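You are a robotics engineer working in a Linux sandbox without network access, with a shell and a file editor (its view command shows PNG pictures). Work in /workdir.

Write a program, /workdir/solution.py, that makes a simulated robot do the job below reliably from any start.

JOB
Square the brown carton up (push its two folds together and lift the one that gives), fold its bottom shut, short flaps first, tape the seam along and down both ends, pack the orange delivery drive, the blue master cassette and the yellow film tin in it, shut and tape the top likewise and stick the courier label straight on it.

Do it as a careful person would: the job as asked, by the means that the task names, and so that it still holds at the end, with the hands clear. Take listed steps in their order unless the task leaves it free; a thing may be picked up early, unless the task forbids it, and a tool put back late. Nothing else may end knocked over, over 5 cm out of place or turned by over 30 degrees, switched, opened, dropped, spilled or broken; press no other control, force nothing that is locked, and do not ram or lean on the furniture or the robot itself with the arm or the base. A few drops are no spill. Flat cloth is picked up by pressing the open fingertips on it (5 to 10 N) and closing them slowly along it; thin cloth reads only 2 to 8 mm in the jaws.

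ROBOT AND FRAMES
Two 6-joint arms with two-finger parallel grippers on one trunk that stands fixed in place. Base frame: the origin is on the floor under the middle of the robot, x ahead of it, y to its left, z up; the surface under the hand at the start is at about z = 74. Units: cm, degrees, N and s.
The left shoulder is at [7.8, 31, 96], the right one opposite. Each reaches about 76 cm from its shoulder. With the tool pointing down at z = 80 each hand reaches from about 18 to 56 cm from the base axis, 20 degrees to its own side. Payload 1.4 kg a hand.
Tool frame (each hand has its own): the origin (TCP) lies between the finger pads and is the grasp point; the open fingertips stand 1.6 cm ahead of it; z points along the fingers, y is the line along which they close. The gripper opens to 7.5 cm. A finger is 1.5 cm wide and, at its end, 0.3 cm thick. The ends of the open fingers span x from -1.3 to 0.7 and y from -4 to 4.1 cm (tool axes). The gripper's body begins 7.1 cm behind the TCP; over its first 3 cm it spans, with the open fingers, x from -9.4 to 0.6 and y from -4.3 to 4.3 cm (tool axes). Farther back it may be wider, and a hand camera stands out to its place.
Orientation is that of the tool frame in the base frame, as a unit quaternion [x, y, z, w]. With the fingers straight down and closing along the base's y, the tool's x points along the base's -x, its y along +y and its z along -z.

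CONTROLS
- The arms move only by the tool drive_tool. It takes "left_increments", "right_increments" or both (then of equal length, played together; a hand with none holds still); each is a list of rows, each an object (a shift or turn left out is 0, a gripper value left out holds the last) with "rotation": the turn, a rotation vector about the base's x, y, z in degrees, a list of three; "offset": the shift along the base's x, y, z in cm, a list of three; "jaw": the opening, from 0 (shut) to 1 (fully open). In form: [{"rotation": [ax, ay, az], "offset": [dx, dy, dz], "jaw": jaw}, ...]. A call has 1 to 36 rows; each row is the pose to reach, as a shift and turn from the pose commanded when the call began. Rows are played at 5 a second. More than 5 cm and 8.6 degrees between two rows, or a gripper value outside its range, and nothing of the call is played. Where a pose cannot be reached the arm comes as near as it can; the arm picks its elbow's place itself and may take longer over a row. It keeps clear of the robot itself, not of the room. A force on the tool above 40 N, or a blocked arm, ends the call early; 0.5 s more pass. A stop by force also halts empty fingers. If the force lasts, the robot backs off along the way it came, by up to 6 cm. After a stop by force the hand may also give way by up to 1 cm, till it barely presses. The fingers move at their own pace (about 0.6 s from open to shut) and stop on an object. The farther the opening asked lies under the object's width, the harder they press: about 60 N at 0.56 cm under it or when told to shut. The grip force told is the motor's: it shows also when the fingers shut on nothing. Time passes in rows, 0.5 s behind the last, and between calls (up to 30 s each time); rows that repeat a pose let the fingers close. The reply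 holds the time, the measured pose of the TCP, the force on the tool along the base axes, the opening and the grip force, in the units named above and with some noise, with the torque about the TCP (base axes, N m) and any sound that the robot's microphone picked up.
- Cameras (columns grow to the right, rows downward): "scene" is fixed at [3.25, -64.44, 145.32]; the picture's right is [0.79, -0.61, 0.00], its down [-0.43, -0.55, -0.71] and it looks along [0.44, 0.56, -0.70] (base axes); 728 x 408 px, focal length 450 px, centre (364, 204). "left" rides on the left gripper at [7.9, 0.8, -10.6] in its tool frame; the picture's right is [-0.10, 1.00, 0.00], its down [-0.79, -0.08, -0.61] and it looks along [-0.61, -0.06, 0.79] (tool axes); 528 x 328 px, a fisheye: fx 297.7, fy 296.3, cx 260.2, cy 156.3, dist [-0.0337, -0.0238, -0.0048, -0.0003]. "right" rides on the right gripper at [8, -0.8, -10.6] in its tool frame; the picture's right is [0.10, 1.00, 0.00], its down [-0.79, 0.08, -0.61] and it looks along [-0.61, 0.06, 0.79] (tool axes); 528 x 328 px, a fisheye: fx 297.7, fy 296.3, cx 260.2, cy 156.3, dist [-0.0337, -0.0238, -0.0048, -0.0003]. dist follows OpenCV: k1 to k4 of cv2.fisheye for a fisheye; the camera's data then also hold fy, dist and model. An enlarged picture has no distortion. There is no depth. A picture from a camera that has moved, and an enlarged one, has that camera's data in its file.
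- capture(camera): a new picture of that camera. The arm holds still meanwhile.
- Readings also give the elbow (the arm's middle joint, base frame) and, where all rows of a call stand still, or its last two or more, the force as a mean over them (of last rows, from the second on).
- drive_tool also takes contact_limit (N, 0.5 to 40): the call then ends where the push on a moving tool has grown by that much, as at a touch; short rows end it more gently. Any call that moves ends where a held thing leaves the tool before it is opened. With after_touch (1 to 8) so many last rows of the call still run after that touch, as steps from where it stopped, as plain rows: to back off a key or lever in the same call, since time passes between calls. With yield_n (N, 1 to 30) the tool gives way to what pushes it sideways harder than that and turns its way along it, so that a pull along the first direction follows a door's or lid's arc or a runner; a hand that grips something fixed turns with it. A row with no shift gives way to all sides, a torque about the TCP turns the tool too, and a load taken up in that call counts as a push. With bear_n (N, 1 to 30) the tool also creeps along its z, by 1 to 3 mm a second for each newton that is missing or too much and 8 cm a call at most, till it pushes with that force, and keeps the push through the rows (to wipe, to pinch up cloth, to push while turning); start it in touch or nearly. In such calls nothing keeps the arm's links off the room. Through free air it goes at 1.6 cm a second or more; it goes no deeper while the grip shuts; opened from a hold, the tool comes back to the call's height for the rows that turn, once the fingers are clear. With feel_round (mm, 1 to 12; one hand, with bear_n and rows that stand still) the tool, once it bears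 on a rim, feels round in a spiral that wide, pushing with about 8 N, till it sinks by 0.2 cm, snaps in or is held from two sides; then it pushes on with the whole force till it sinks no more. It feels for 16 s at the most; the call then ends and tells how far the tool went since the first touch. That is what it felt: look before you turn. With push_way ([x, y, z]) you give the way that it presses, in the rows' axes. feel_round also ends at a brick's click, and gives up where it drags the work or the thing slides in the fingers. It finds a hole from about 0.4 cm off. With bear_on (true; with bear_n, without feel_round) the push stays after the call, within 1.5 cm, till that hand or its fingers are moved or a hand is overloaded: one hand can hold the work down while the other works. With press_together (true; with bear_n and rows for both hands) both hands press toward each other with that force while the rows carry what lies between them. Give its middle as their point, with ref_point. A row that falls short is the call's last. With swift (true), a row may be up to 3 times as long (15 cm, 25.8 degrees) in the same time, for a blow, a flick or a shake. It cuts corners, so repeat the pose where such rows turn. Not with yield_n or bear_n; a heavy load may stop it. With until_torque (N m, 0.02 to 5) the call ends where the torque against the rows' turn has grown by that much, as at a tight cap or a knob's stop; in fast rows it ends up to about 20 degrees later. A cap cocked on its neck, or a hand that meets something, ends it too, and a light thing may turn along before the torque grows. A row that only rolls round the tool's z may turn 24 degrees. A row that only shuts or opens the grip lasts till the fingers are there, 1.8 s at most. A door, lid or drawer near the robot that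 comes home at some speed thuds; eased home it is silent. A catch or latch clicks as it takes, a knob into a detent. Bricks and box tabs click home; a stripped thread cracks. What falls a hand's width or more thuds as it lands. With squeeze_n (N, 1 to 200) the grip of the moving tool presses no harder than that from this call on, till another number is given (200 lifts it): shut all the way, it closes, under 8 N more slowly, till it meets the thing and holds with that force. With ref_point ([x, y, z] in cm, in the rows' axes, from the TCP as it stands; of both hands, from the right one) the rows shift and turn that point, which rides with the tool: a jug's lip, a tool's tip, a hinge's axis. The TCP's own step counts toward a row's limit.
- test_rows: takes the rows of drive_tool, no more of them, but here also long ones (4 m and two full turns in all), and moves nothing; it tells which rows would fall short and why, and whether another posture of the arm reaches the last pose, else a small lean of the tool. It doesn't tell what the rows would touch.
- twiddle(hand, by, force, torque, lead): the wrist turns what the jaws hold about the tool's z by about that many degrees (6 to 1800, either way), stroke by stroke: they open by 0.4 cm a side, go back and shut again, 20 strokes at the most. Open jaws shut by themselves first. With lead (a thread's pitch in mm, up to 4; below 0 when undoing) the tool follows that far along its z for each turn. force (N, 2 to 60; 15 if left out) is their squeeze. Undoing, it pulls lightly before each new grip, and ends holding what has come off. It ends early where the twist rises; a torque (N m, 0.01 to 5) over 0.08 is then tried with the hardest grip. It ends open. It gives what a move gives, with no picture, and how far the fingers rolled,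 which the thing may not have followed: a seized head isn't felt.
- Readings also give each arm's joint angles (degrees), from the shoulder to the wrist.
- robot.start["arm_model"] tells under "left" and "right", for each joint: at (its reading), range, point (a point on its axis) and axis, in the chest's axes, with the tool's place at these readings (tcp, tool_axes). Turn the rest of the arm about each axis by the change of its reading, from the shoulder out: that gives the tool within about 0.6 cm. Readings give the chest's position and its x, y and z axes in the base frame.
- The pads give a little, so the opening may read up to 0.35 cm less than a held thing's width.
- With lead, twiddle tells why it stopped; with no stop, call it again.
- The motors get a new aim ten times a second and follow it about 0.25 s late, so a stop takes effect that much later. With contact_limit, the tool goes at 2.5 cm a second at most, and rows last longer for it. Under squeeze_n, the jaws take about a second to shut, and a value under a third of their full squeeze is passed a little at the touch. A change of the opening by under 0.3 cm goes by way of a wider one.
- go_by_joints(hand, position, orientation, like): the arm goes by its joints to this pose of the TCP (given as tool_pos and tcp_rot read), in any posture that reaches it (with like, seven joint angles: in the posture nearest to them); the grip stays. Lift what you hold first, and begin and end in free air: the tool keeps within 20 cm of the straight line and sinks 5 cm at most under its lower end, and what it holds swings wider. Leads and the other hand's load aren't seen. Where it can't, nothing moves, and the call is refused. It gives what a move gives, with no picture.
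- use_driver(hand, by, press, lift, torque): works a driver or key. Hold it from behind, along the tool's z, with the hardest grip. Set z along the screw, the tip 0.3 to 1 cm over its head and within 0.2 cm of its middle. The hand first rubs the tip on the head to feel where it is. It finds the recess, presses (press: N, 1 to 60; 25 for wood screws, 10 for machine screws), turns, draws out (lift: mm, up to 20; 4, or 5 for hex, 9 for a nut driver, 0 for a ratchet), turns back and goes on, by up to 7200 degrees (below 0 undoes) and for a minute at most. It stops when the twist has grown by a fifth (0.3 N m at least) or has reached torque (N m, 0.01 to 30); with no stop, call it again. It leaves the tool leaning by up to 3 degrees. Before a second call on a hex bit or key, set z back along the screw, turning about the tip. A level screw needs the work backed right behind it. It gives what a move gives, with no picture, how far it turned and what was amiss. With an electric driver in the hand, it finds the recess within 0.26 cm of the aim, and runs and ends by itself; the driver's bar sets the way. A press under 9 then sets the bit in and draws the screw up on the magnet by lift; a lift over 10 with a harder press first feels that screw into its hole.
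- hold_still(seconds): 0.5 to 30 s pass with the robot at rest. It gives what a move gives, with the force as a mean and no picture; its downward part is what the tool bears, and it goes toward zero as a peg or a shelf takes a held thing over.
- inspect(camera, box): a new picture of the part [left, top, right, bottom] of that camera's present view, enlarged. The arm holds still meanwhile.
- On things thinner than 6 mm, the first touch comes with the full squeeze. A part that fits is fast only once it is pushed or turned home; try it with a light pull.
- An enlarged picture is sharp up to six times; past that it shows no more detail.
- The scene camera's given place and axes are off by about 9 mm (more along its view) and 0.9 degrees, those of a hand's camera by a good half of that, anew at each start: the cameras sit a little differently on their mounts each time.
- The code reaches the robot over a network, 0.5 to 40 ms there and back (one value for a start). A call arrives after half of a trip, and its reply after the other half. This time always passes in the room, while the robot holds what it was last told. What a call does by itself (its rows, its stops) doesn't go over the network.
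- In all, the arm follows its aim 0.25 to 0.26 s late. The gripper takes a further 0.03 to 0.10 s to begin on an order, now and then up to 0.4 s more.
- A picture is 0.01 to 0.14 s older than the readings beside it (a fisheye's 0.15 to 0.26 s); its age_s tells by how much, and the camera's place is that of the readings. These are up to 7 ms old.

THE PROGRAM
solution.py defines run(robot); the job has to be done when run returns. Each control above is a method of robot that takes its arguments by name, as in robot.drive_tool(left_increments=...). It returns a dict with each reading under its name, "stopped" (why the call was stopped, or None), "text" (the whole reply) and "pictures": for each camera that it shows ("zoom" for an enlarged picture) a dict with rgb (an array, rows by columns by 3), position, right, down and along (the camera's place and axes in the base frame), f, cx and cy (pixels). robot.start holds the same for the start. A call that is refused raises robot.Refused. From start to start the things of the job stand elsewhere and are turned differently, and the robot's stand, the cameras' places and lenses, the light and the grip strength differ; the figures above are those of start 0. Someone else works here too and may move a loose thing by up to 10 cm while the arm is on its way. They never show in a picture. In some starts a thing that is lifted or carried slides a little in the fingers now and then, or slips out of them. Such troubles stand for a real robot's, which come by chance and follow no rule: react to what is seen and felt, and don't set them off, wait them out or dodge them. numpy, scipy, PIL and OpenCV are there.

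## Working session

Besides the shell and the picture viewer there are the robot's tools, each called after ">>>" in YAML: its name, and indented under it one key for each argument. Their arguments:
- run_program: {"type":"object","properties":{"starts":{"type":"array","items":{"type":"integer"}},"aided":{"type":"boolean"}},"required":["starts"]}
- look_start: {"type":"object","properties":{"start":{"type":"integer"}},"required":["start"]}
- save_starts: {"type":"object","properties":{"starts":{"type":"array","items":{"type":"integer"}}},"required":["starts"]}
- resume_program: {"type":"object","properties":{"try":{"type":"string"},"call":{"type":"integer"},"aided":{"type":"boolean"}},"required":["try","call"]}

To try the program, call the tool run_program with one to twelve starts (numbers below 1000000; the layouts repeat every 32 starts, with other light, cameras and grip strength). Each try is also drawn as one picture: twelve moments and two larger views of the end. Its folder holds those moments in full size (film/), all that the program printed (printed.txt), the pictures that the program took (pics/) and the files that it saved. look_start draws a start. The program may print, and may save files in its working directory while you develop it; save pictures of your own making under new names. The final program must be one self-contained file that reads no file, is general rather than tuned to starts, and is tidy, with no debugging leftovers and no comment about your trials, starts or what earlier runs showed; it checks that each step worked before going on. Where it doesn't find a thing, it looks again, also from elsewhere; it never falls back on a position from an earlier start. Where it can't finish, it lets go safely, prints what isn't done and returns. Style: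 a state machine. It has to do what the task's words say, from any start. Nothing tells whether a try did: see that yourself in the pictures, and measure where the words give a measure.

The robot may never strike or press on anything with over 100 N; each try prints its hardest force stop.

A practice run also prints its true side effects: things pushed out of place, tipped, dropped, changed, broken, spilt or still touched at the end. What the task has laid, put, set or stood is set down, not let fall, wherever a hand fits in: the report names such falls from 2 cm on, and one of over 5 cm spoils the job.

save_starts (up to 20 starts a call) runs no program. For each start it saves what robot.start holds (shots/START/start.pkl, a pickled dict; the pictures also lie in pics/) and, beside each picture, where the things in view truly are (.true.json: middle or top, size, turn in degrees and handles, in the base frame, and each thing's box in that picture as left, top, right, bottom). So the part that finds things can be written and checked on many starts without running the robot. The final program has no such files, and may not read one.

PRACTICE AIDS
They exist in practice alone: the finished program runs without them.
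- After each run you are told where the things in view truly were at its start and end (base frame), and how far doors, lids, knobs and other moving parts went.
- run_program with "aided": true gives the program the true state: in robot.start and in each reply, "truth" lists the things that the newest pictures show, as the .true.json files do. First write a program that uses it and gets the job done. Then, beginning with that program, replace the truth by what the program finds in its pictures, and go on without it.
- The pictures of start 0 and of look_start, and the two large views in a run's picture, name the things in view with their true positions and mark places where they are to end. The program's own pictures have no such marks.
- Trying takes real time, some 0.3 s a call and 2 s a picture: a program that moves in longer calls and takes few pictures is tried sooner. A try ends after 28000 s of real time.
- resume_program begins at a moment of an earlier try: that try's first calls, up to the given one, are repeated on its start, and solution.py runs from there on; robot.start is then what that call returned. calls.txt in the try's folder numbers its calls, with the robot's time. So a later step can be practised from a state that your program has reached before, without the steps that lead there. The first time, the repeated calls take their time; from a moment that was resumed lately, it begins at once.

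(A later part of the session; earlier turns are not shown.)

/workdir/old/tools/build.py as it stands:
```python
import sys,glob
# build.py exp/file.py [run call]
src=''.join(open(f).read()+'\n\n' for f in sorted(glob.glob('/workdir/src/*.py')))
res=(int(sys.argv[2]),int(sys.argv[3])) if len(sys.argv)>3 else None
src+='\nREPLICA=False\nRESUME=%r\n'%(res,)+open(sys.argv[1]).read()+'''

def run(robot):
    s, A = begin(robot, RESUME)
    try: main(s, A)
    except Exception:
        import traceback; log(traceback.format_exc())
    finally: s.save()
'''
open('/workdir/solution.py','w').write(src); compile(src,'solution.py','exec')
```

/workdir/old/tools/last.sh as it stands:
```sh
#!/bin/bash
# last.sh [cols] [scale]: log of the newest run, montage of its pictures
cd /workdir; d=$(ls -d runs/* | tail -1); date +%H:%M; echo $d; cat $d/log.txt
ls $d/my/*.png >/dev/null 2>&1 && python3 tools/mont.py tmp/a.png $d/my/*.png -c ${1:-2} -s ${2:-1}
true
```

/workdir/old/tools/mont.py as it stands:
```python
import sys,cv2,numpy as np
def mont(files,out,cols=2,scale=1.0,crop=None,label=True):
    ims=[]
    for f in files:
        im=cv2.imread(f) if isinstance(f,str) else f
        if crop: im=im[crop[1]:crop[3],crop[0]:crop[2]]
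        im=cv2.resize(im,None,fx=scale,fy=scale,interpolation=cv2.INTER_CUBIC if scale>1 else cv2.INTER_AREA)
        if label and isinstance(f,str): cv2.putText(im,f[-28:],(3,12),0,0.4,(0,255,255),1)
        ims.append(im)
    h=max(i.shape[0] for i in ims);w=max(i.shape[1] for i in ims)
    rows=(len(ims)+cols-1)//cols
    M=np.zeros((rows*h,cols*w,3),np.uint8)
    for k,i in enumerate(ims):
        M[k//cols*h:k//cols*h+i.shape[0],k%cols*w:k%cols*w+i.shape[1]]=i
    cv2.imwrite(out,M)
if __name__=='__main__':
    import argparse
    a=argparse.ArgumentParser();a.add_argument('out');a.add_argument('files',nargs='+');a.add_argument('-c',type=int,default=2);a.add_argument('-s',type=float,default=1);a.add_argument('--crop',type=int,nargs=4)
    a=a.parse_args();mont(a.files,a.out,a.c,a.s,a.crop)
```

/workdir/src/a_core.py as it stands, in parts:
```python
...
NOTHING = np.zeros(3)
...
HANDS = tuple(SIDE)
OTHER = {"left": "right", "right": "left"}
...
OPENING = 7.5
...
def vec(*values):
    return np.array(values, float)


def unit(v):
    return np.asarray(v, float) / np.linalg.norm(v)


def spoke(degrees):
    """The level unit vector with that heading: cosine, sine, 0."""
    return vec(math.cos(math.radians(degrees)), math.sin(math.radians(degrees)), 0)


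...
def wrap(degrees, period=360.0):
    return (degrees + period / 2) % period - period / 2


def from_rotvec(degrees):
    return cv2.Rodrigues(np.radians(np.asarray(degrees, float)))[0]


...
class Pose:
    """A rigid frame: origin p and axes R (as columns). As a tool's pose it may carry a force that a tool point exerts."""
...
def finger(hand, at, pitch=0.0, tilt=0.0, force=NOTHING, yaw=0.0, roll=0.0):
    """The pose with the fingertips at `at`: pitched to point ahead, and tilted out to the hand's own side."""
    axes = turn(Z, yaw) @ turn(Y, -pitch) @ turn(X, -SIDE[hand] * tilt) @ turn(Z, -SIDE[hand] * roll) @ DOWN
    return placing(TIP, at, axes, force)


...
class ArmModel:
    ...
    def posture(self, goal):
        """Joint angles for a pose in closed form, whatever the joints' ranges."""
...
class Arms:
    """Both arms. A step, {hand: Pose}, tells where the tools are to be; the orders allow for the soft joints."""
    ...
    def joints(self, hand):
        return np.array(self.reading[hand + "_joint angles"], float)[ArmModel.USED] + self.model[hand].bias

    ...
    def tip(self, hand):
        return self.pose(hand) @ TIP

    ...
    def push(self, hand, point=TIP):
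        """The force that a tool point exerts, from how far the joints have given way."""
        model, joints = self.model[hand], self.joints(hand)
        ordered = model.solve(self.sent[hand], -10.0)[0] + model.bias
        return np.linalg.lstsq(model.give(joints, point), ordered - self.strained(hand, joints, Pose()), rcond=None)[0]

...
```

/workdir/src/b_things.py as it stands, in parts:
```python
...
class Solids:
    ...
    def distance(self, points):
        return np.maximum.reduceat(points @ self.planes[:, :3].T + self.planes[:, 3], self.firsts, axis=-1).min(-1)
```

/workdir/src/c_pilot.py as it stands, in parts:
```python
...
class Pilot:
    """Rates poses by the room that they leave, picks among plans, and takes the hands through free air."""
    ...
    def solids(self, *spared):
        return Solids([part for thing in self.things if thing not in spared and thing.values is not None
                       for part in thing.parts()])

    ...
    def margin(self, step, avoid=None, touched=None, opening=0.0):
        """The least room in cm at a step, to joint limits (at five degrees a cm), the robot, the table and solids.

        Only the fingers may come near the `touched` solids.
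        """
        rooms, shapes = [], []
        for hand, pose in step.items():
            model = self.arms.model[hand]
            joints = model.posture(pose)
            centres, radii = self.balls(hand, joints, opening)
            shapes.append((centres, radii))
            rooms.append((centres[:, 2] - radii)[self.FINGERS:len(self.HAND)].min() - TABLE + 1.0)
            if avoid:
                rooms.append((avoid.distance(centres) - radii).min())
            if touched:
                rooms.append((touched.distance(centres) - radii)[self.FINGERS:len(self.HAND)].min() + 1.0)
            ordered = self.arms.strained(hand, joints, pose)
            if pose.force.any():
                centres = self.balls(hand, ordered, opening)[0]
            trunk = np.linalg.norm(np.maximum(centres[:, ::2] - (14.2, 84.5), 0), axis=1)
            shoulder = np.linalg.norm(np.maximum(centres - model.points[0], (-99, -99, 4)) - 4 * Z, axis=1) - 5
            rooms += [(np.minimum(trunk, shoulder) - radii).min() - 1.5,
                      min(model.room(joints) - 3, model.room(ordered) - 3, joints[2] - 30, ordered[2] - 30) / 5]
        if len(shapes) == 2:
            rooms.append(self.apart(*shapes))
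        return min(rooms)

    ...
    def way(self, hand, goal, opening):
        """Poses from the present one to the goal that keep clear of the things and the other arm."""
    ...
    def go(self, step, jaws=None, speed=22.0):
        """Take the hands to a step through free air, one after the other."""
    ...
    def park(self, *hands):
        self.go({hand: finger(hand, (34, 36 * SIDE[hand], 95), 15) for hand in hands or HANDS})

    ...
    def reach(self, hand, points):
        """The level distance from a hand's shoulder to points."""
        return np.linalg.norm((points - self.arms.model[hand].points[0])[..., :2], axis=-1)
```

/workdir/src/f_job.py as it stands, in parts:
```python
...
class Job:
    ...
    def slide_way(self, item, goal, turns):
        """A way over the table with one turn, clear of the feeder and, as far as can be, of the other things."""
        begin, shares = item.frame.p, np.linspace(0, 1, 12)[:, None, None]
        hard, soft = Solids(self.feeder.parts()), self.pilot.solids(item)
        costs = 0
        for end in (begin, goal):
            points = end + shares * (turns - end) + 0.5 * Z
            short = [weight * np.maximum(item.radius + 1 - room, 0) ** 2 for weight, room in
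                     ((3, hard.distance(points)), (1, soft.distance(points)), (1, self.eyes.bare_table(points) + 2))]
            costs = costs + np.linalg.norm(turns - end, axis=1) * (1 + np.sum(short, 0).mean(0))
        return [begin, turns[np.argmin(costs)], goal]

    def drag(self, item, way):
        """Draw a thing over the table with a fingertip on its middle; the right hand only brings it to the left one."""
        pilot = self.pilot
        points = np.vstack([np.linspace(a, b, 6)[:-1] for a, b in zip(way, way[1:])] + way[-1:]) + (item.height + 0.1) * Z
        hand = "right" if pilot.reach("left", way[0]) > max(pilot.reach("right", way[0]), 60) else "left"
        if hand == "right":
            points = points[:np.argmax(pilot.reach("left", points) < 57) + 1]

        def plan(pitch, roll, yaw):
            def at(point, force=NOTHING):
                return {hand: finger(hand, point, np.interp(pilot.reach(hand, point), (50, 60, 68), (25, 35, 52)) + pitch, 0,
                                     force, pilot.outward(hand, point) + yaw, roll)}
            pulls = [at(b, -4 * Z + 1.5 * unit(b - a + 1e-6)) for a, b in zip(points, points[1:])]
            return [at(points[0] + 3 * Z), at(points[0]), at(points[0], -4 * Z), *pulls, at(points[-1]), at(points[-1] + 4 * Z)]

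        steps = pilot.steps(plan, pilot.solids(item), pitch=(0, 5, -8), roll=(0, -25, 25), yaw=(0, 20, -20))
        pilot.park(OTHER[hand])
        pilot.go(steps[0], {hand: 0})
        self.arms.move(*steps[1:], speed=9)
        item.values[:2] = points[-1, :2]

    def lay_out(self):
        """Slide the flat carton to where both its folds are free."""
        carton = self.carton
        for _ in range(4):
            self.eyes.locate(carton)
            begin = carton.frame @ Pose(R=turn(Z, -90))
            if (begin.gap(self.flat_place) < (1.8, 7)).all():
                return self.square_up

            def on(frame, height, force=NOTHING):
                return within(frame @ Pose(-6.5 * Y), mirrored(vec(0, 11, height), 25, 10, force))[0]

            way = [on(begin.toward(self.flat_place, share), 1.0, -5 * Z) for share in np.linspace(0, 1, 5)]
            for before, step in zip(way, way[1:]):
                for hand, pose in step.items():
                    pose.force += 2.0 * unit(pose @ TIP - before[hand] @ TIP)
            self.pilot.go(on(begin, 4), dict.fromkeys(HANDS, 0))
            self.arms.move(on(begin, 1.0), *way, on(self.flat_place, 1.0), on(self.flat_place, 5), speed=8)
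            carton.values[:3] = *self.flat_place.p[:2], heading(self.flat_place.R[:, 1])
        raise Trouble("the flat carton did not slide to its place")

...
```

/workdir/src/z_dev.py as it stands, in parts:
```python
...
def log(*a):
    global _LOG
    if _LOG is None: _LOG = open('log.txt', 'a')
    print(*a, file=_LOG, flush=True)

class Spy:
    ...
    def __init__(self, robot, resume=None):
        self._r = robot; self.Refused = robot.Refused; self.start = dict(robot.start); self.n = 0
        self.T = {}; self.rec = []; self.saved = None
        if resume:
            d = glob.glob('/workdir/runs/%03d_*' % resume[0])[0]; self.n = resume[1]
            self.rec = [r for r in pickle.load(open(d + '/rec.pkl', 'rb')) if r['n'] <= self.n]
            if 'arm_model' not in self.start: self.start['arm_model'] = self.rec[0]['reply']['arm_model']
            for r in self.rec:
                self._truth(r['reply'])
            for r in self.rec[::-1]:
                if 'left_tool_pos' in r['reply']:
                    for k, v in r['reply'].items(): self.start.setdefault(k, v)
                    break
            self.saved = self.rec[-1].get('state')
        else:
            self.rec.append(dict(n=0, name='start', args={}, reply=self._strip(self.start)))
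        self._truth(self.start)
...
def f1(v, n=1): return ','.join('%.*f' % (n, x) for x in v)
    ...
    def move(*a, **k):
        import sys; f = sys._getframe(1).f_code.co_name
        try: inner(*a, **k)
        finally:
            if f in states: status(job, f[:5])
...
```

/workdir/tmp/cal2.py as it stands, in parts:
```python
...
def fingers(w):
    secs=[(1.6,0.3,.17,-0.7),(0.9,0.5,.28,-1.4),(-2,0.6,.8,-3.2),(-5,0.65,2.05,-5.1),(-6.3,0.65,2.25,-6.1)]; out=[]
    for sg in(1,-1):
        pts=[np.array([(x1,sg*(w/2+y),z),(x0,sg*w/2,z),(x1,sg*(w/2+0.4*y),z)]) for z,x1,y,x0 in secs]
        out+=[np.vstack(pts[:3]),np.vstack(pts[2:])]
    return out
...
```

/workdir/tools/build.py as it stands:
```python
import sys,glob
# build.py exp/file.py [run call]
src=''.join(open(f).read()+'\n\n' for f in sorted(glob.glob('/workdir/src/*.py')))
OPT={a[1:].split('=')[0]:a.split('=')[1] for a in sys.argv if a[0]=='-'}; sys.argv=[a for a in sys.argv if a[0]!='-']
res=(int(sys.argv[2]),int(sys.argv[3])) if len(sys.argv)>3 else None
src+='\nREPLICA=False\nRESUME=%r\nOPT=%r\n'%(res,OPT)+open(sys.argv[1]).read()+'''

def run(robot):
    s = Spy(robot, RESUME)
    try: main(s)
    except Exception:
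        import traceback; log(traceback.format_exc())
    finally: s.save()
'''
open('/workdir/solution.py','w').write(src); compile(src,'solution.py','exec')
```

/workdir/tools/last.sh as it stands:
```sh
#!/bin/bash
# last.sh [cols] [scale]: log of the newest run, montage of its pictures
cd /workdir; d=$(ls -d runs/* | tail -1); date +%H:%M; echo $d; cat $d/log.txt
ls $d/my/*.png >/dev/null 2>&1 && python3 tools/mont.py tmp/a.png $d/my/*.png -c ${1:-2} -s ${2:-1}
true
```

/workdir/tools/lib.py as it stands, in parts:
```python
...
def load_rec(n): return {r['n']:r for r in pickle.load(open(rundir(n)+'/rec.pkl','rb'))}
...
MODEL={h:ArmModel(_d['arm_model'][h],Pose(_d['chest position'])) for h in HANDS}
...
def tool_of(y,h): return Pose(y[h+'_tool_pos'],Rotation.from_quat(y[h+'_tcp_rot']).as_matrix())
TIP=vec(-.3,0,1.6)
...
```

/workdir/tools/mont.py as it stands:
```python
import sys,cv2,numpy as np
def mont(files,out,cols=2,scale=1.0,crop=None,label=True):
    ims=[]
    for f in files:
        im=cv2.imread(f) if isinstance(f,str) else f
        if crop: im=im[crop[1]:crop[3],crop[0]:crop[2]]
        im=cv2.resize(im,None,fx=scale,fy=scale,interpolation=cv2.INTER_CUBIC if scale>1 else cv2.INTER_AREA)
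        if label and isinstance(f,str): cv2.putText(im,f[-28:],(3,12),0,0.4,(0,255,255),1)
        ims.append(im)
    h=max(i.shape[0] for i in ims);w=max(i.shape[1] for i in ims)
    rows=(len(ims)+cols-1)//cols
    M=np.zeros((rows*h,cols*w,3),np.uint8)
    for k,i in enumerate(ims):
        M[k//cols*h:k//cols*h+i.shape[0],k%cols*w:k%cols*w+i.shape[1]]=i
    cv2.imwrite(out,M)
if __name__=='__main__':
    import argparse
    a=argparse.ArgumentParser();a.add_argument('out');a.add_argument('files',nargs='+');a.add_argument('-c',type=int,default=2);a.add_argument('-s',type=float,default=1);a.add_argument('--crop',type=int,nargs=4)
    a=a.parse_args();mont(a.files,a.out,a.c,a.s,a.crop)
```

>>> run_program:
  starts: [8,2]
  aided: true

```text
start 8: the program ran to its end; ended at 41 s after 26 calls; force stops 1, the hardest at 40 N; side effects: none; picture: runs/044_start8/film.png
truly, at the start (base frame, cm): brown carton middle [50.8, -12.1, 74.2], turned -113.0 degrees; orange delivery drive middle [47.9, 9.6, 75.0], turned -103.0 degrees; brown carton inside top [46.9, -10.5, 80.8], turned -113.0 degrees; blue master cassette middle [60.4, 19.3, 74.8], turned 157.0 degrees; yellow film tin middle [70.9, -5.2, 75.0], turned -121.0 degrees; courier label middle [76.5, 15.0, 81.5], turned -113.0 degrees; brown carton back bottom flap middle [38.2, -21.0, 75.0], turned to 0.0 degrees (shut 90.0, open 0.0); brown carton front bottom flap middle [43.3, -9.0, 74.2], turned to 0.0 degrees (shut 90.0, open 0.0); brown carton right bottom flap middle [37.2, -24.3, 74.4], turned to -0.0 degrees (shut 90.0, open 0.0); brown carton left bottom flap middle [45.0, -5.9, 74.8], turned to 0.0 degrees (shut 90.0, open 0.0); brown carton back wall middle [45.7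, -24.1, 75.0], turned to 178.0 degrees (shut 90.0, open 0.0); brown carton left wall middle [52.1, -8.9, 74.8], turned to 2.0 degrees (shut 90.0, open 0.0); brown carton back top flap middle [53.2, -27.3, 75.0], turned to 0.0 degrees (shut 90.0, open 0.0); brown carton front top flap middle [58.3, -15.3, 74.2], turned to 0.0 degrees (shut 90.0, open 0.0); brown carton left top flap middle [59.3, -11.9, 74.8], turned to 0.0 degrees (shut 90.0, open 0.0); yellow t-shirt middle [62.8, 56.3, 77.2], its own corners (two of the hem, then the upper outer ends) [[60.4, 53.6, 74.1], [61.4, 59.4, 74.1], [59.9, 65.4, 74.1], [67.4, 51.6, 74.1]], the middle of its top edge [64.0, 58.0, 79.8], 20% lying open
truly, at the end (base frame, cm): brown carton middle [50.8, -12.1, 74.2], turned -113.0 degrees; brown carton inside top [46.9, -10.5, 80.8], turned -113.0 degrees; yellow film tin middle [70.9, -5.1, 75.0], turned -121.0 degrees; courier label middle [76.5, 15.0, 81.5], turned -113.0 degrees; brown carton left top flap middle [59.3, -11.9, 74.8], turned to 0.0 degrees (shut 90.0, open 0.0); brown carton front top flap middle [58.3, -15.3, 74.2], turned to 0.0 degrees (shut 90.0, open 0.0); brown carton left wall middle [52.1, -8.9, 74.8], turned to 2.0 degrees (shut 90.0, open 0.0); label feeder middle [79.5, 13.6, 77.7], turned -113.0 degrees; brown carton left bottom flap middle [45.0, -5.9, 74.8], turned to 0.0 degrees (shut 90.0, open 0.0); brown carton front bottom flap middle [43.3, -9.0, 74.2], turned to 0.0 degrees (shut 90.0, open 0.0); carton leaflet middle [86.5, -20.6, 87.3], turned -91.0 degrees; brown carton back top flap middle [53.2, -27.3, 75.0], turned to 0.0 degrees (shut 90.0, open 0.0); brown carton back wall middle [45.7, -24.1, 75.0], turned to 178.0 degrees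 (shut 90.0, open 0.0); brown carton back bottom flap middle [38.2, -21.0, 75.0], turned to 0.0 degrees (shut 90.0, open 0.0); red tape gun middle [59.1, -45.0, 76.9], turned -1.0 degrees
truly, parts that move: brown carton back bottom flap turns from 90 (shut) to 0 (open) degrees: 0 at the start, 0 to 0 on the way, 0 at the end; brown carton front bottom flap turns from 90 (shut) to 0 (open) degrees: 0 at the start, 0 to 0 on the way, 0 at the end; brown carton right bottom flap turns from 90 (shut) to 0 (open) degrees: -0 at the start, -0 to -0 on the way, -0 at the end; brown carton left bottom flap turns from 90 (shut) to 0 (open) degrees: 0 at the start, 0 to 0 on the way, 0 at the end; brown carton back wall turns from 90 (shut) to 0 (open) degrees: 178 at the start, 178 to 178 on the way, 178 at the end; brown carton left wall turns from 90 (shut) to 0 (open) degrees: 2 at the start, 2 to 2 on the way, 2 at the end; brown carton back top flap turns from 90 (shut) to 0 (open) degrees: 0 at the start, 0 to 0 on the way, 0 at the end; brown carton front top flap turns from 90 (shut) to 0 (open) degrees: 0 at the start, 0 to 0 on the way, 0 at the end

start 2: the program ran to its end; ended at 35 s after 19 calls; force stops 0; side effects: cc tin is still touched; picture: runs/044_start2/film.png
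truly, at the start (base frame, cm): brown carton middle [39.4, -21.0, 74.2], turned -83.0 degrees; orange delivery drive middle [31.7, -2.7, 75.0], turned -84.0 degrees; brown carton inside top [35.2, -21.5, 80.8], turned -83.0 degrees; blue master cassette middle [40.3, -2.5, 74.8], turned -101.0 degrees; yellow film tin middle [49.2, -4.3, 75.0], turned 149.0 degrees; courier label middle [57.5, 8.2, 81.5], turned -79.0 degrees; brown carton left bottom flap middle [31.3, -18.4, 74.8], turned to 0.0 degrees (shut 90.0, open 0.0); brown carton front bottom flap middle [31.3, -22.0, 74.2], turned to 0.0 degrees (shut 90.0, open 0.0); brown carton left wall middle [39.0, -17.5, 74.8], turned to 2.0 degrees (shut 90.0, open 0.0); brown carton back bottom flap middle [32.8, -34.9, 75.0], turned to 0.0 degrees (shut 90.0, open 0.0); brown carton left top flap middle [46.7, -16.6, 74.8], turned to 0.0 degrees (shut 90.0, open 0.0); brown carton back wall middle [40.9, -33.9, 75.0], turned to 178.0 degrees (shut 90.0, open 0.0); brown carton front top flap middle [47.5, -20.1, 74.2], turned to 0.0 degrees (shut 90.0, open 0.0); yellow t-shirt middle [47.8, 46.3, 77.2], its own corners (two of the hem, then the upper outer ends) [[45.4, 43.6, 74.1], [46.4, 49.4, 74.1], [44.9, 55.4, 74.1], [52.4, 41.6, 74.1]], the middle of its top edge [49.0, 48.0, 79.8], 20% lying open; brown carton back top flap middle [49.0, -33.0, 75.0], turned to 0.0 degrees (shut 90.0, open 0.0); carton leaflet middle [71.7, -25.0, 87.3], turned -88.0 degrees
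truly, at the end (base frame, cm): brown carton middle [39.4, -21.0, 74.2], turned -83.0 degrees; orange delivery drive middle [33.4, 29.1, 75.0], turned -42.0 degrees; brown carton inside top [35.2, -21.5, 80.8], turned -83.0 degrees; blue master cassette middle [46.1, 30.3, 74.8], turned -56.0 degrees; yellow film tin middle [29.8, 18.3, 75.1], turned 72.0 degrees; courier label middle [57.5, 8.2, 81.5], turned -79.0 degrees; brown carton back bottom flap middle [32.8, -34.9, 75.0], turned to 0.0 degrees (shut 90.0, open 0.0); brown carton back wall middle [40.9, -33.9, 75.0], turned to 178.0 degrees (shut 90.0, open 0.0); brown carton front bottom flap middle [31.3, -22.0, 74.2], turned to 0.0 degrees (shut 90.0, open 0.0); brown carton back top flap middle [49.0, -33.0, 75.0], turned to 0.0 degrees (shut 90.0, open 0.0); brown carton left bottom flap middle [31.3, -18.4, 74.8], turned to 0.0 degrees (shut 90.0, open 0.0); brown carton left wall middle [39.0, -17.5, 74.8], turned to 2.0 degrees (shut 90.0, open 0.0); red tape gun middle [42.5, -56.6, 76.9], turned 2.0 degrees; brown carton front top flap middle [47.5, -20.1, 74.2], turned to 0.0 degrees (shut 90.0, open 0.0); yellow t-shirt middle [47.8, 46.3, 77.2], its own corners (two of the hem, then the upper outer ends) [[45.4, 43.6, 74.1], [46.4, 49.4, 74.1], [44.9, 55.4, 74.1], [52.4, 41.6, 74.1]], the middle of its top edge [49.0, 48.0, 79.8], 20% lying open; brown carton left top flap middle [46.7, -16.6, 74.8], turned to 0.0 degrees (shut 90.0, open 0.0)
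truly, parts that move: brown carton left bottom flap turns from 90 (shut) to 0 (open) degrees: 0 at the start, 0 to 0 on the way, 0 at the end; brown carton front bottom flap turns from 90 (shut) to 0 (open) degrees: 0 at the start, 0 to 0 on the way, 0 at the end; brown carton left wall turns from 90 (shut) to 0 (open) degrees: 2 at the start, 2 to 2 on the way, 2 at the end; brown carton back bottom flap turns from 90 (shut) to 0 (open) degrees: 0 at the start, 0 to 0 on the way, 0 at the end; brown carton left top flap turns from 90 (shut) to 0 (open) degrees: 0 at the start, 0 to 0 on the way, 0 at the end; brown carton back wall turns from 90 (shut) to 0 (open) degrees: 178 at the start, 178 to 178 on the way, 178 at the end; brown carton front top flap turns from 90 (shut) to 0 (open) degrees: 0 at the start, 0 to 0 on the way, 0 at the end; brown carton back top flap turns from 90 (shut) to 0 (open) degrees: 0 at the start, 0 to 0 on the way, 0 at the end
```

```bash
cd /workdir; cat runs/044*/log.txt
```

```text
#2 t2 == survey cpu0  box 40.1,-27.5,74.6 y7 r0 p90 th2 bot 0/-/0/0 top 0/-/0/0
#2 t2 == plan cpu1  box 40.1,-27.5,74.6 y7 r0 p90 th2 bot 0/-/0/0 top 0/-/0/0
  flat 41.0,-4.0 tape 45.0,-16.0 -33 pack 38.0,7.0 55
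  drag delivery drive ['32,-3', '31,0', '32,31'] -> 33.4,29.1 -42.0
  drag master cassette ['40,-2', '46,30', '45,32'] -> 46.1,30.3 -56.0
  #19 left hand out of reach, approached as far as the arm can: row 20 (row 20: the arm would meet the robot's body; short by 0.6 cm and 1.0 degrees)
Traceback (most recent call last):
  File "solution.py", line 1466, in run
    try: main(s)
         ~~~~^^^
  File "solution.py", line 1461, in main
    drive(job,getattr(job,OPT.get('s') or restore(job,s.saved)) if s.saved else job.survey,until)
    ~~~~~^^^^^^^^^^^^^^^^^^^^^^^^^^^^^^^^^^^^^^^^^^^^^^^^^^^^^^^^^^^^^^^^^^^^^^^^^^^^^^^^^^^^^^^^
  File "solution.py", line 1418, in drive
    t0 = time.process_time(); name = state.__name__; state = state()
                                                             ~~~~~^^
  File "solution.py", line 791, in clear
    self.make_handy(item, needed)
    ~~~~~~~~~~~~~~~^^^^^^^^^^^^^^
  File "solution.py", line 815, in make_handy
    self.drag(item, self.slide_way(item, goal, grid[::2]))
    ~~~~~~~~~^^^^^^^^^^^^^^^^^^^^^^^^^^^^^^^^^^^^^^^^^^^^^
  File "solution.py", line 1452, in drag
    _d(item,way); t=s.T[TRUE_NAME[item.name]]
    ~~^^^^^^^^^^
  File "solution.py", line 849, in drag
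    self.arms.move(*steps[1:], speed=9)
    ~~~~~~~~~~~~~~^^^^^^^^^^^^^^^^^^^^^
  File "solution.py", line 1410, in move
    try: inner(*a, **k)
         ~~~~~^^^^^^^^^
  File "solution.py", line 245, in move
    self.play(chunk, jaws, options)
    ~~~~~~~~~^^^^^^^^^^^^^^^^^^^^^^
  File "solution.py", line 261, in play
    raise Trouble(self.reading["stopped"] or "a pose was out of reach")
<run_path>.Trouble: a pose was out of reach

#2 t2 == survey cpu0  box 48.3,-18.1,74.6 y-23 r0 p90 th2
#2 t2 == plan cpu0  box 48.3,-18.1,74.6 y-23 r0 p90 th2
  flat 49.0,-8.0 tape 51.0,-10.0 -43 pack 49.0,1.0 55
  drag delivery drive ['48,10', '48,36', '48,41'] -> 56.0,6.4 -95.0
  drag delivery drive ['56,6', '48,14', '49,41'] -> 49.8,39.6 -67.0
  drag master cassette ['60,19', '50,26', '50,26'] -> 50.9,25.4 163.0
  #26 stopped: stopped in row 7 (right hand): the force on the tool passed its limit at 40 N (the readings are from after the stop); the commanded pose is now the measured one
Traceback (most recent call last):
  File "solution.py", line 1466, in run
    try: main(s)
         ~~~~^^^
  File "solution.py", line 1461, in main
    drive(job,getattr(job,OPT.get('s') or restore(job,s.saved)) if s.saved else job.survey,until)
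    ~~~~~^^^^^^^^^^^^^^^^^^^^^^^^^^^^^^^^^^^^^^^^^^^^^^^^^^^^^^^^^^^^^^^^^^^^^^^^^^^^^^^^^^^^^^^^
  File "solution.py", line 1418, in drive
    t0 = time.process_time(); name = state.__name__; state = state()
                                                             ~~~~~^^
  File "solution.py", line 791, in clear
    self.make_handy(item, needed)
    ~~~~~~~~~~~~~~~^^^^^^^^^^^^^^
  File "solution.py", line 815, in make_handy
    self.drag(item, self.slide_way(item, goal, grid[::2]))
    ~~~~~~~~~^^^^^^^^^^^^^^^^^^^^^^^^^^^^^^^^^^^^^^^^^^^^^
  File "solution.py", line 1452, in drag
    _d(item,way); t=s.T[TRUE_NAME[item.name]]
    ~~^^^^^^^^^^
  File "solution.py", line 849, in drag
    self.arms.move(*steps[1:], speed=9)
    ~~~~~~~~~~~~~~^^^^^^^^^^^^^^^^^^^^^
  File "solution.py", line 1410, in move
    try: inner(*a, **k)
         ~~~~~^^^^^^^^^
  File "solution.py", line 245, in move
    self.play(chunk, jaws, options)
    ~~~~~~~~~^^^^^^^^^^^^^^^^^^^^^^
  File "solution.py", line 261, in play
    raise Trouble(self.reading["stopped"] or "a pose was out of reach")
<run_path>.Trouble: stopped in row 7 (right hand): the force on the tool passed its limit at 40 N (the readings are from after the stop); the commanded pose is now the measured one
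```

```bash
cd /workdir && cat > tmp/t.py <<'E'
exec(open('/workdir/tools/lib.py').read())
M=MODEL['right']
for roll in (0,25,45,65,90):
  for pitch in (35,45,52,60,68,75):
    o=[]
    for j in (30,40,50):
        rs=[r for r in np.arange(40,80,.25) if M.posture(finger('right',vec(6+r,-30,76.1),pitch,roll=roll))[2]>=j]
        o.append(max(rs))
    P=finger('right',vec(70,-30,76.1),pitch,roll=roll); H=Pilot.HAND
    print(roll,pitch,o,'clear %.1f'%(((P@H[:,:3])[:,2]-H[:,3])[6:].min()-74), 'q',f1(M.posture(finger('right',vec(6+o[1],-30,76.1),pitch,roll=roll)),0))
rec=load_rec((44,8))
for k in (25,26): print(rec[k]['reply']['right_joint angles'],rec[k]['reply']['right_force'],rec[k]['reply']['right_tool_pos'])
# force reading against J3 in all runs
import collections; D=collections.defaultdict(list)
for d in glob.glob('runs/*/rec.pkl'):
    for r in pickle.load(open(d,'rb')):
        y=r['reply']
        for h in HANDS:
            if h+'_force' in y: D[int(y[h+'_joint angles'][3]//10*10)].append(np.linalg.norm(y[h+'_force']))
for k in sorted(D): print(k,len(D[k]),np.percentile(D[k],[50,90,100]))
E
python3 tmp/t.py
```

```text
0 35 [np.float64(64.25), np.float64(63.25), np.float64(62.25)] clear 5.3 q 0,72,42,31,90,0
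0 45 [np.float64(68.25), np.float64(67.25), np.float64(66.25)] clear 2.6 q 0,75,42,18,90,0
0 52 [np.float64(70.75), np.float64(69.75), np.float64(68.5)] clear 0.6 q 0,77,42,9,90,0
0 60 [np.float64(73.0), np.float64(72.25), np.float64(71.0)] clear -1.6 q 0,81,40,-1,90,0
0 68 [np.float64(74.75), np.float64(74.0), np.float64(72.75)] clear -3.8 q 0,84,41,-13,90,0
0 75 [np.float64(75.75), np.float64(75.0), np.float64(73.75)] clear -5.7 q 0,87,41,-23,90,0
25 35 [np.float64(64.5), np.float64(63.75), np.float64(62.5)] clear 5.7 q 2,73,40,31,91,-24
25 45 [np.float64(68.5), np.float64(67.5), np.float64(66.5)] clear 3.2 q 2,75,42,18,91,-24
25 52 [np.float64(70.75), np.float64(70.0), np.float64(68.75)] clear 1.3 q 2,78,41,9,91,-24
25 60 [np.float64(73.25), np.float64(72.25), np.float64(71.0)] clear -0.9 q 2,81,42,-2,91,-24
25 68 [np.float64(74.75), np.float64(74.0), np.float64(72.75)] clear -3.0 q 2,84,41,-14,92,-24
25 75 [np.float64(75.75), np.float64(75.0), np.float64(73.75)] clear -4.9 q 2,88,41,-24,92,-25
45 35 [np.float64(65.25), np.float64(64.25), np.float64(63.0)] clear 6.8 q 3,73,42,30,92,-43
45 45 [np.float64(69.0), np.float64(68.25), np.float64(67.0)] clear 4.4 q 3,77,40,18,92,-43
45 52 [np.float64(71.25), np.float64(70.5), np.float64(69.25)] clear 2.7 q 3,79,41,8,92,-43
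45 60 [np.float64(73.5), np.float64(72.5), np.float64(71.5)] clear 0.7 q 3,81,42,-3,92,-44
45 68 [np.float64(75.0), np.float64(74.25), np.float64(73.0)] clear -1.4 q 3,86,40,-14,93,-44
45 75 [np.float64(75.75), np.float64(75.0), np.float64(73.75)] clear -3.1 q 3,89,41,-25,93,-44
65 35 [np.float64(66.0), np.float64(65.25), np.float64(64.0)] clear 7.5 q 4,74,41,30,92,-62
65 45 [np.float64(69.75), np.float64(69.0), np.float64(67.75)] clear 6.0 q 4,78,40,17,93,-62
65 52 [np.float64(72.0), np.float64(71.0), np.float64(69.75)] clear 4.7 q 4,79,42,7,93,-63
65 60 [np.float64(73.75), np.float64(73.0), np.float64(71.75)] clear 2.9 q 4,83,41,-4,93,-63
65 68 [np.float64(75.25), np.float64(74.25), np.float64(73.25)] clear 1.0 q 4,86,42,-16,93,-64
65 75 [np.float64(75.75), np.float64(75.0), np.float64(73.75)] clear -0.7 q 4,90,41,-26,94,-64
90 35 [np.float64(67.5), np.float64(66.75), np.float64(65.5)] clear 7.1 q 4,76,40,29,92,-87
90 45 [np.float64(71.0), np.float64(70.0), np.float64(68.75)] clear 5.6 q 4,78,42,15,93,-87
90 52 [np.float64(72.75), np.float64(72.0), np.float64(70.75)] clear 4.4 q 4,81,41,6,93,-87
90 60 [np.float64(74.5), np.float64(73.75), np.float64(72.5)] clear 3.0 q 4,85,41,-5,94,-88
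90 68 [np.float64(75.5), np.float64(74.75), np.float64(73.5)] clear 1.6 q 4,89,41,-17,94,-88
90 75 [np.float64(75.75), np.float64(75.0), np.float64(73.75)] clear 0.3 q 4,92,41,-28,94,-89
[23.1, 72.6, 0.0, 43.6, 13.5, 107.1, 39.0] [-7.4, -2.9, 1.5] [69.61, -5.31, 80.41]
[26.7, 72.0, 0.0, 51.8, 8.2, 106.8, 39.7] [-0.7, 0.3, 0.5] [66.35, -2.07, 76.85]
10 6 [2.46 4.27 5.28]
20 38 [18.12 20.98 21.32]
30 240 [17.71 18.63 19.35]
40 308 [ 5.76  8.82 13.12]
50 230 [ 6.51 17.65 20.27]
60 518 [19.41 23.82 24.63]
70 139 [ 2.96  6.   13.07]
80 551 [ 3.98 14.58 16.75]
90 813 [ 2.92 11.76 25.45]
100 1030 [2.57 6.33 9.36]
110 469 [ 3.72  8.66 13.73]
120 272 [ 2.56  4.61 19.22]
130 503 [ 2.54 10.39 13.58]
140 588 [ 6.03 11.89 21.97]
150 61 [ 3.44 11.75 12.72]
```

```bash
cd /workdir && ls runs/044_start8/film; cat > tmp/t.py <<'E'
exec(open('/workdir/tools/lib.py').read())
rec=load_rec((44,8)); M=MODEL['right']
P=tool_of(rec[25]['reply'],'right')
for r in rec[26]['args']['right_increments']:
    Q=Pose(P.p+r['offset'],from_rotvec(r['rotation'])@P.R); print(f1(Q@TIP),f1(M.posture(Q),0),'cam',f1(Q@vec(8.7,0,-11.6)))
print(rec[26]['reply']['text'][:200])
E
python3 tmp/t.py; python3 tools/mont.py tmp/a.png $(ls runs/044_start8/film/* | tail -4) -c 2 -s 0.8
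```

```text
00_0s.png
01_7s.png
02_7s.png
03_13s.png
04_13s.png
05_23s.png
06_23s.png
07_30s.png
08_30s.png
09_36s.png
10_36s.png
11_41s.png
71.0,-5.4,77.9 23,75,44,11,107,39 cam 55.5,-1.9,79.5
70.2,-5.7,75.1 23,77,44,11,107,39 cam 54.7,-2.3,77.3
67.8,-5.7,72.4 24,77,48,13,106,39 cam 52.5,-2.4,75.8
66.3,-4.3,72.5 25,74,51,12,106,39 cam 51.0,-1.5,76.1
64.9,-2.9,72.5 27,73,54,12,105,39 cam 49.6,-0.6,76.4
63.5,-1.5,72.5 28,71,57,12,105,39 cam 48.2,0.3,76.7
62.0,-0.2,72.6 30,70,59,11,104,40 cam 46.7,1.2,76.9
60.8,1.0,72.7 31,69,61,12,104,40 cam 45.5,2.0,77.3
59.5,2.1,72.8 33,68,62,13,103,40 cam 44.3,2.8,77.7
58.3,3.3,72.9 34,67,62,14,103,40 cam 43.1,3.6,78.0
57.0,4.5,73.0 35,66,63,15,103,41 cam 42.0,4.4,78.4
55.8,5.6,73.1 37,66,63,16,102,41 cam 40.8,5.1,78.6
54.5,6.8,73.2 38,65,64,16,102,41 cam 39.6,5.9,78.9
53.3,8.0,73.2 40,65,64,16,102,41 cam 38.5,6.7,79.1
52.0,9.1,73.3 41,65,65,17,102,41 cam 37.3,7.5,79.3
51.3,10.3,73.8 43,64,64,17,102,41 cam 36.6,8.3,79.7
53.7,10.9,77.2 42,62,63,15,104,41 cam 38.5,9.1,81.7
53.7,10.9,78.9 42,61,62,18,104,41 cam 38.5,9.1,83.4
53.7,10.9,80.6 42,59,61,20,104,41 cam 38.5,9.1,85.2
t: 41.0
left_tool_pos: [33.43, 36.03, 96.39]
left_tcp_rot: [0.001, 0.991, 0.006, 0.133]
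left_force: [-0.1, -0.9, 0.5]
left_wrist_torque: [0.0, 0.0, 0.0]
left_width: 0.0
left_grip_force: 35.7
left_join
```

View /workdir/tmp/a.png

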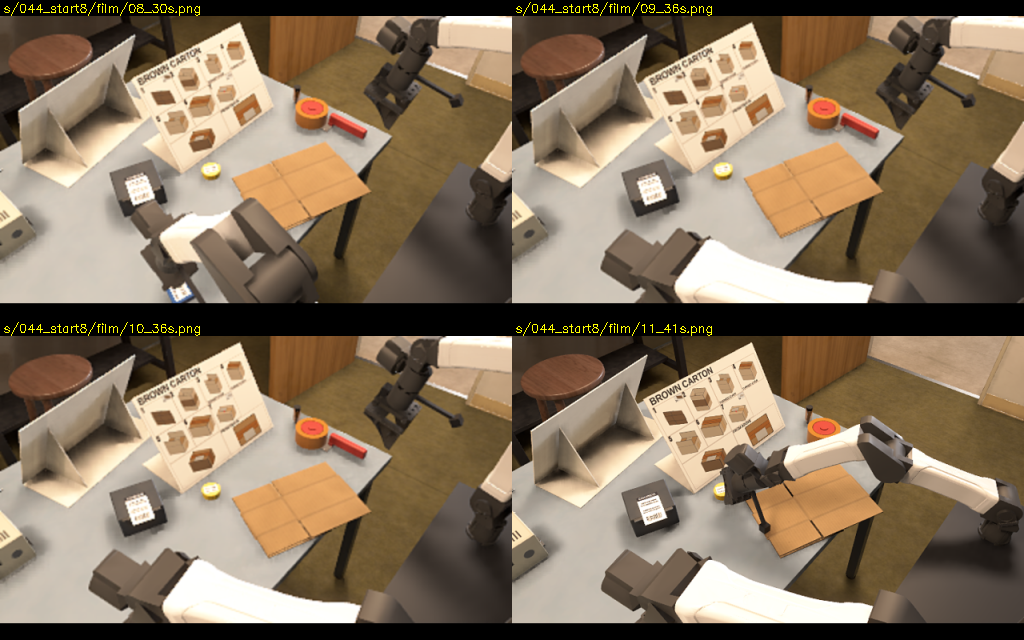

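```bash
cd /workdir && sed -i "s#glob.glob('/workdir/runs/%03d_\*' % resume\[0\])#glob.glob('/workdir/runs/%03d_start%s' % (resume[0], resume[2]))#" src/z_dev.py && python3 - <<'E'
f='tools/build.py'; s=open(f).read()
s=s.replace("res=(int(sys.argv[2]),int(sys.argv[3]))","res=(int(sys.argv[2].split(':')[0]),int(sys.argv[3]),(sys.argv[2]+':*').split(':')[1])")
open(f,'w').write(s)
E
cat > exp/x.py <<'E'
def main(s):
    A=Arms(s); h='right'
    def st(t): log('#%d'%s.n,t,f1(A.tip(h)),'F',f1(A.push(h)),A.reading[h+'_force'],'q',f1(A.joints(h),0),'tin',s.T['yellow film tin']['centre'],'yellow film tin' in s.fresh)
    for pitch,roll,f in ((55,25,3),):
        c=np.array(s.T['yellow film tin']['centre'])+1.2*Z+spoke(20); e=spoke(150)
        at=lambda d,z=0,F=NOTHING:{h:finger(h,c+d*e+z*Z,pitch,0,F,15,roll)}
        A.move(at(0,3)); A.move(at(0,.8),speed=5); st('on'); s.capture(camera=h); A.move(at(0,0.8,-f*Z),speed=2); st('press'); s.capture(camera=h)
        for d in (1,2,3,5):
            A.move(at(d,0.8,-f*Z+0.3*f*e),speed=3); st('d%d'%d)
            if d in(2,5): s.capture(camera=h)
        A.move(at(5,.8),at(5,3),speed=5)
E
python3 tools/build.py exp/x.py 44:8 25
```

```text
(no output)
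```

>>> resume_program:
  try: "044_start8"
  call: 25
  aided: true

```text
start 8: the program ran to its end; ended at 49 s after 12 calls; force stops 0; side effects: none; picture: runs/045_start8/film.png
truly, at the start (base frame, cm): brown carton middle [50.8, -12.1, 74.2], turned -113.0 degrees; orange delivery drive middle [47.9, 9.6, 75.0], turned -103.0 degrees; brown carton inside top [46.9, -10.5, 80.8], turned -113.0 degrees; blue master cassette middle [60.4, 19.3, 74.8], turned 157.0 degrees; yellow film tin middle [70.9, -5.2, 75.0], turned -121.0 degrees; courier label middle [76.5, 15.0, 81.5], turned -113.0 degrees; brown carton back bottom flap middle [38.2, -21.0, 75.0], turned to 0.0 degrees (shut 90.0, open 0.0); brown carton front bottom flap middle [43.3, -9.0, 74.2], turned to 0.0 degrees (shut 90.0, open 0.0); brown carton right bottom flap middle [37.2, -24.3, 74.4], turned to -0.0 degrees (shut 90.0, open 0.0); brown carton left bottom flap middle [45.0, -5.9, 74.8], turned to 0.0 degrees (shut 90.0, open 0.0); brown carton back wall middle [45.7, -24.1, 75.0], turned to 178.0 degrees (shut 90.0, open 0.0); brown carton left wall middle [52.1, -8.9, 74.8], turned to 2.0 degrees (shut 90.0, open 0.0); brown carton back top flap middle [53.2, -27.3, 75.0], turned to 0.0 degrees (shut 90.0, open 0.0); brown carton front top flap middle [58.3, -15.3, 74.2], turned to 0.0 degrees (shut 90.0, open 0.0); brown carton left top flap middle [59.3, -11.9, 74.8], turned to 0.0 degrees (shut 90.0, open 0.0); yellow t-shirt middle [62.8, 56.3, 77.2], its own corners (two of the hem, then the upper outer ends) [[60.4, 53.6, 74.1], [61.4, 59.4, 74.1], [59.9, 65.4, 74.1], [67.4, 51.6, 74.1]], the middle of its top edge [64.0, 58.0, 79.8], 20% lying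 open
truly, at the end (base frame, cm): brown carton middle [50.8, -12.1, 74.2], turned -113.0 degrees; orange delivery drive middle [49.8, 39.6, 75.0], turned -67.0 degrees; brown carton inside top [46.9, -10.5, 80.8], turned -113.0 degrees; blue master cassette middle [50.9, 25.4, 74.8], turned 163.0 degrees; yellow film tin middle [70.8, -5.1, 75.0], turned -121.0 degrees; courier label middle [76.5, 15.0, 81.5], turned -113.0 degrees; brown carton left top flap middle [59.3, -11.9, 74.8], turned to 0.0 degrees (shut 90.0, open 0.0); brown carton front top flap middle [58.3, -15.3, 74.2], turned to 0.0 degrees (shut 90.0, open 0.0); brown carton left wall middle [52.1, -8.9, 74.8], turned to 2.0 degrees (shut 90.0, open 0.0); brown carton left bottom flap middle [45.0, -5.9, 74.8], turned to 0.0 degrees (shut 90.0, open 0.0); label feeder middle [79.5, 13.6, 77.7], turned -113.0 degrees; brown carton front bottom flap middle [43.3, -9.0, 74.2], turned to 0.0 degrees (shut 90.0, open 0.0); carton leaflet middle [86.5, -20.6, 87.3], turned -91.0 degrees; brown carton back top flap middle [53.2, -27.3, 75.0], turned to 0.0 degrees (shut 90.0, open 0.0); brown carton back wall middle [45.7, -24.1, 75.0], turned to 178.0 degrees (shut 90.0, open 0.0); brown carton back bottom flap middle [38.2, -21.0, 75.0], turned to 0.0 degrees (shut 90.0, open 0.0)
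truly, parts that move: brown carton back bottom flap turns from 90 (shut) to 0 (open) degrees: 0 at the start, 0 to 0 on the way, 0 at the end; brown carton front bottom flap turns from 90 (shut) to 0 (open) degrees: 0 at the start, 0 to 0 on the way, 0 at the end; brown carton right bottom flap turns from 90 (shut) to 0 (open) degrees: -0 at the start, -0 to -0 on the way, -0 at the end; brown carton left bottom flap turns from 90 (shut) to 0 (open) degrees: 0 at the start, 0 to 0 on the way, 0 at the end; brown carton back wall turns from 90 (shut) to 0 (open) degrees: 178 at the start, 178 to 178 on the way, 178 at the end; brown carton left wall turns from 90 (shut) to 0 (open) degrees: 2 at the start, 2 to 2 on the way, 2 at the end; brown carton back top flap turns from 90 (shut) to 0 (open) degrees: 0 at the start, 0 to 0 on the way, 0 at the end; brown carton front top flap turns from 90 (shut) to 0 (open) degrees: 0 at the start, 0 to 0 on the way, 0 at the end
```

```bash
cd /workdir && tools/last.sh 2 1
```

```text
06:03
runs/045_start8
#27 on 72.1,-4.9,77.6 F 0.5,0.8,-1.1 [0.7, -0.3, 0.2] q 24,77,43,5,98,-19 tin [70.9, -5.2, 75.0] True
#29 press 72.2,-4.8,77.6 F -1.3,0.4,-3.2 [7.0, 3.4, 3.2] q 24,77,43,4,98,-20 tin [70.9, -5.2, 75.0] True
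#31 d1 71.2,-3.9,77.5 F -2.3,0.5,-3.0 [6.7, 2.0, 3.2] q 25,75,48,1,99,-19 tin [70.9, -5.1, 75.0] True
#32 d2 70.3,-3.1,77.5 F -2.3,0.1,-2.8 [3.2, 1.4, 2.6] q 26,73,51,-1,99,-19 tin [70.8, -5.1, 75.0] True
#34 d3 69.6,-2.7,77.4 F -3.1,-0.0,-2.2 [2.6, 0.8, 3.6] q 27,72,54,-2,100,-18 tin [70.8, -5.1, 75.0] True
#35 d5 67.0,-2.3,75.5 F -4.0,-0.3,0.2 [4.6, 1.8, 1.0] q 28,70,62,-4,101,-17 tin [70.8, -5.1, 75.0] True
```

View /workdir/tmp/a.png

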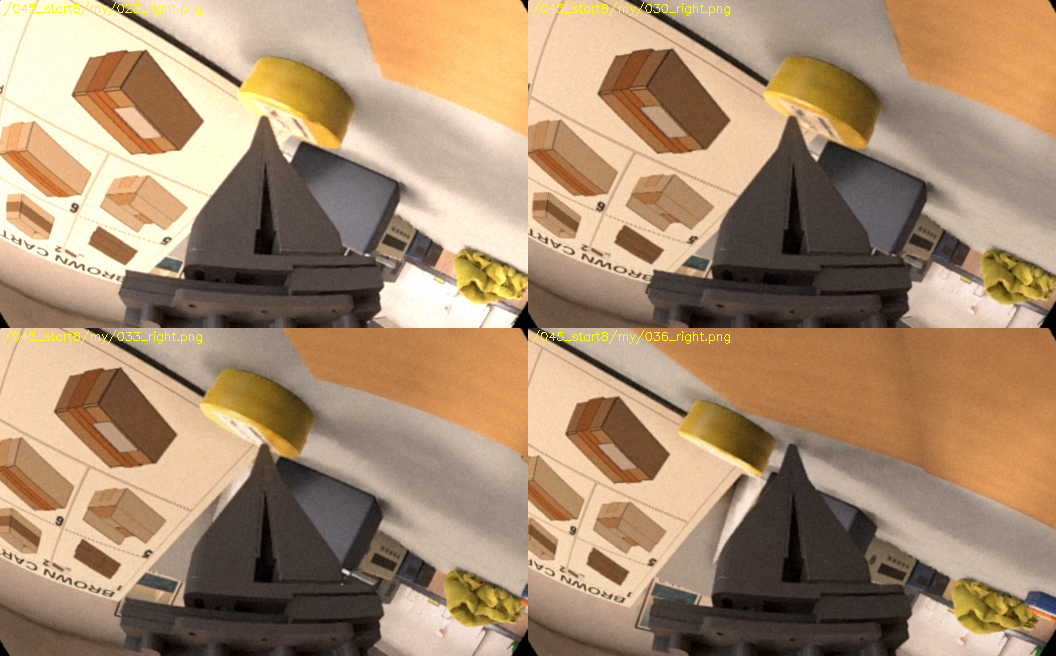

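```bash
cd /workdir
python3 - <<'E'
f='src/f_job.py'; s=open(f).read()
a=s.index('    def drag(self, item, way):'); b=s.index('    def lay_out(self):')
s=s[:a]+'''    def drag(self, item, way):
        """Draw a thing over the table with a fingertip on its middle, or, from far off, between the fingers."""
        arms, pilot = self.arms, self.pilot
        points = np.vstack([np.linspace(a, b, 8)[:-1] for a, b in zip(way, way[1:])] + way[-1:])
        hand = "right" if pilot.reach("left", way[0]) > max(pilot.reach("right", way[0]), 62) else "left"
        pinch = pilot.reach(hand, way[0]) > 63
        if pinch or hand == "right":
            points = points[:np.argmax(pilot.reach("left", points) < 58) + 1]

        def pressing(pitch, roll, yaw):
            def at(point, force=NOTHING):
                lean = np.interp(pilot.reach(hand, point), (25, 45, 56, 62), (8, 22, 25, 35)) + pitch
                return {hand: finger(hand, point + (item.height + 0.3) * Z, lean, 0, force, pilot.outward(hand, point) + yaw, roll)}
            pulls = [at(b, -4 * Z + 1.5 * unit(b - a + 1e-6)) for a, b in zip(points, points[1:])]
            return [at(points[0] + 3 * Z), at(points[0]), at(points[0], -4 * Z), *pulls, at(points[-1]), at(points[-1] + 4 * Z)]

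        def pinching(pitch, share):
            outward = pilot.outward(hand, points[0])
            yaw = outward + share * wrap(item.values[2] - outward, 180) * (not item.round)
            grip = 1.6 * Z + (3.8 - item.length / 2) * spoke(yaw)
            return [{hand: finger(hand, point + grip, pitch, yaw=yaw)}
                    for point in (points[0] + 4 * Z, points[0] + Z, *points, points[-1] + 5 * Z)]

        steps = (pilot.steps(pinching, pilot.solids(item), pitch=(42, 46, 50, 53), share=(1.0, 0.7)) if pinch else
                 pilot.steps(pressing, pilot.solids(item), pitch=(0, -8, 5), roll=(0, -25, 25), yaw=(0, 20, -20)))
        pilot.park(OTHER[hand])
        pilot.go(steps[0], {hand: OPENING * pinch})
        arms.move(*steps[1:3], speed=5)
        if pinch:
            arms.move(jaws={hand: 0})
        arms.move(*steps[3:-1], speed=5 if pinch else 9)
        if pinch:
            arms.move(jaws={hand: OPENING})
        arms.move(steps[-1])
        item.values[:2] = points[-1, :2]

'''+s[b:]
s=s.replace('''((3, hard.distance(points)), (1, soft.distance(points)), (1, self.eyes.bare_table(points) + 2))]''','''((3, hard.distance(points)), (1, soft.distance(points)), (1, self.eyes.bare_table(points) + 2),
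                      (1, points[..., 0] - 30 + item.radius))]''')
open(f,'w').write(s)
f='src/c_pilot.py'; s=open(f).read()
s=s.replace("joints[2] - 30, ordered[2] - 30","joints[2] - 38, ordered[2] - 38")
open(f,'w').write(s)
E
python3 tools/rrun.py exp/r1.py 7 8 -q; python3 tools/build.py exp/a1.py -u=short_flaps -t=square_up,stand_up,short_flaps -v=square_up,stand_up,short_flaps
```

```text
7 #54 stopped: force stop left q[24. 63. 20. 72. 44. -5.] ; ! Trouble('force stop left q[24. 63. 20. 72. 44. -5.]')
8 #45 stopped: force stop left q[ 40.  60.  20.  53.  90. -44.] ; ! Trouble('force stop left q[ 40.  60.  20.  53.  90. -44.]')
```

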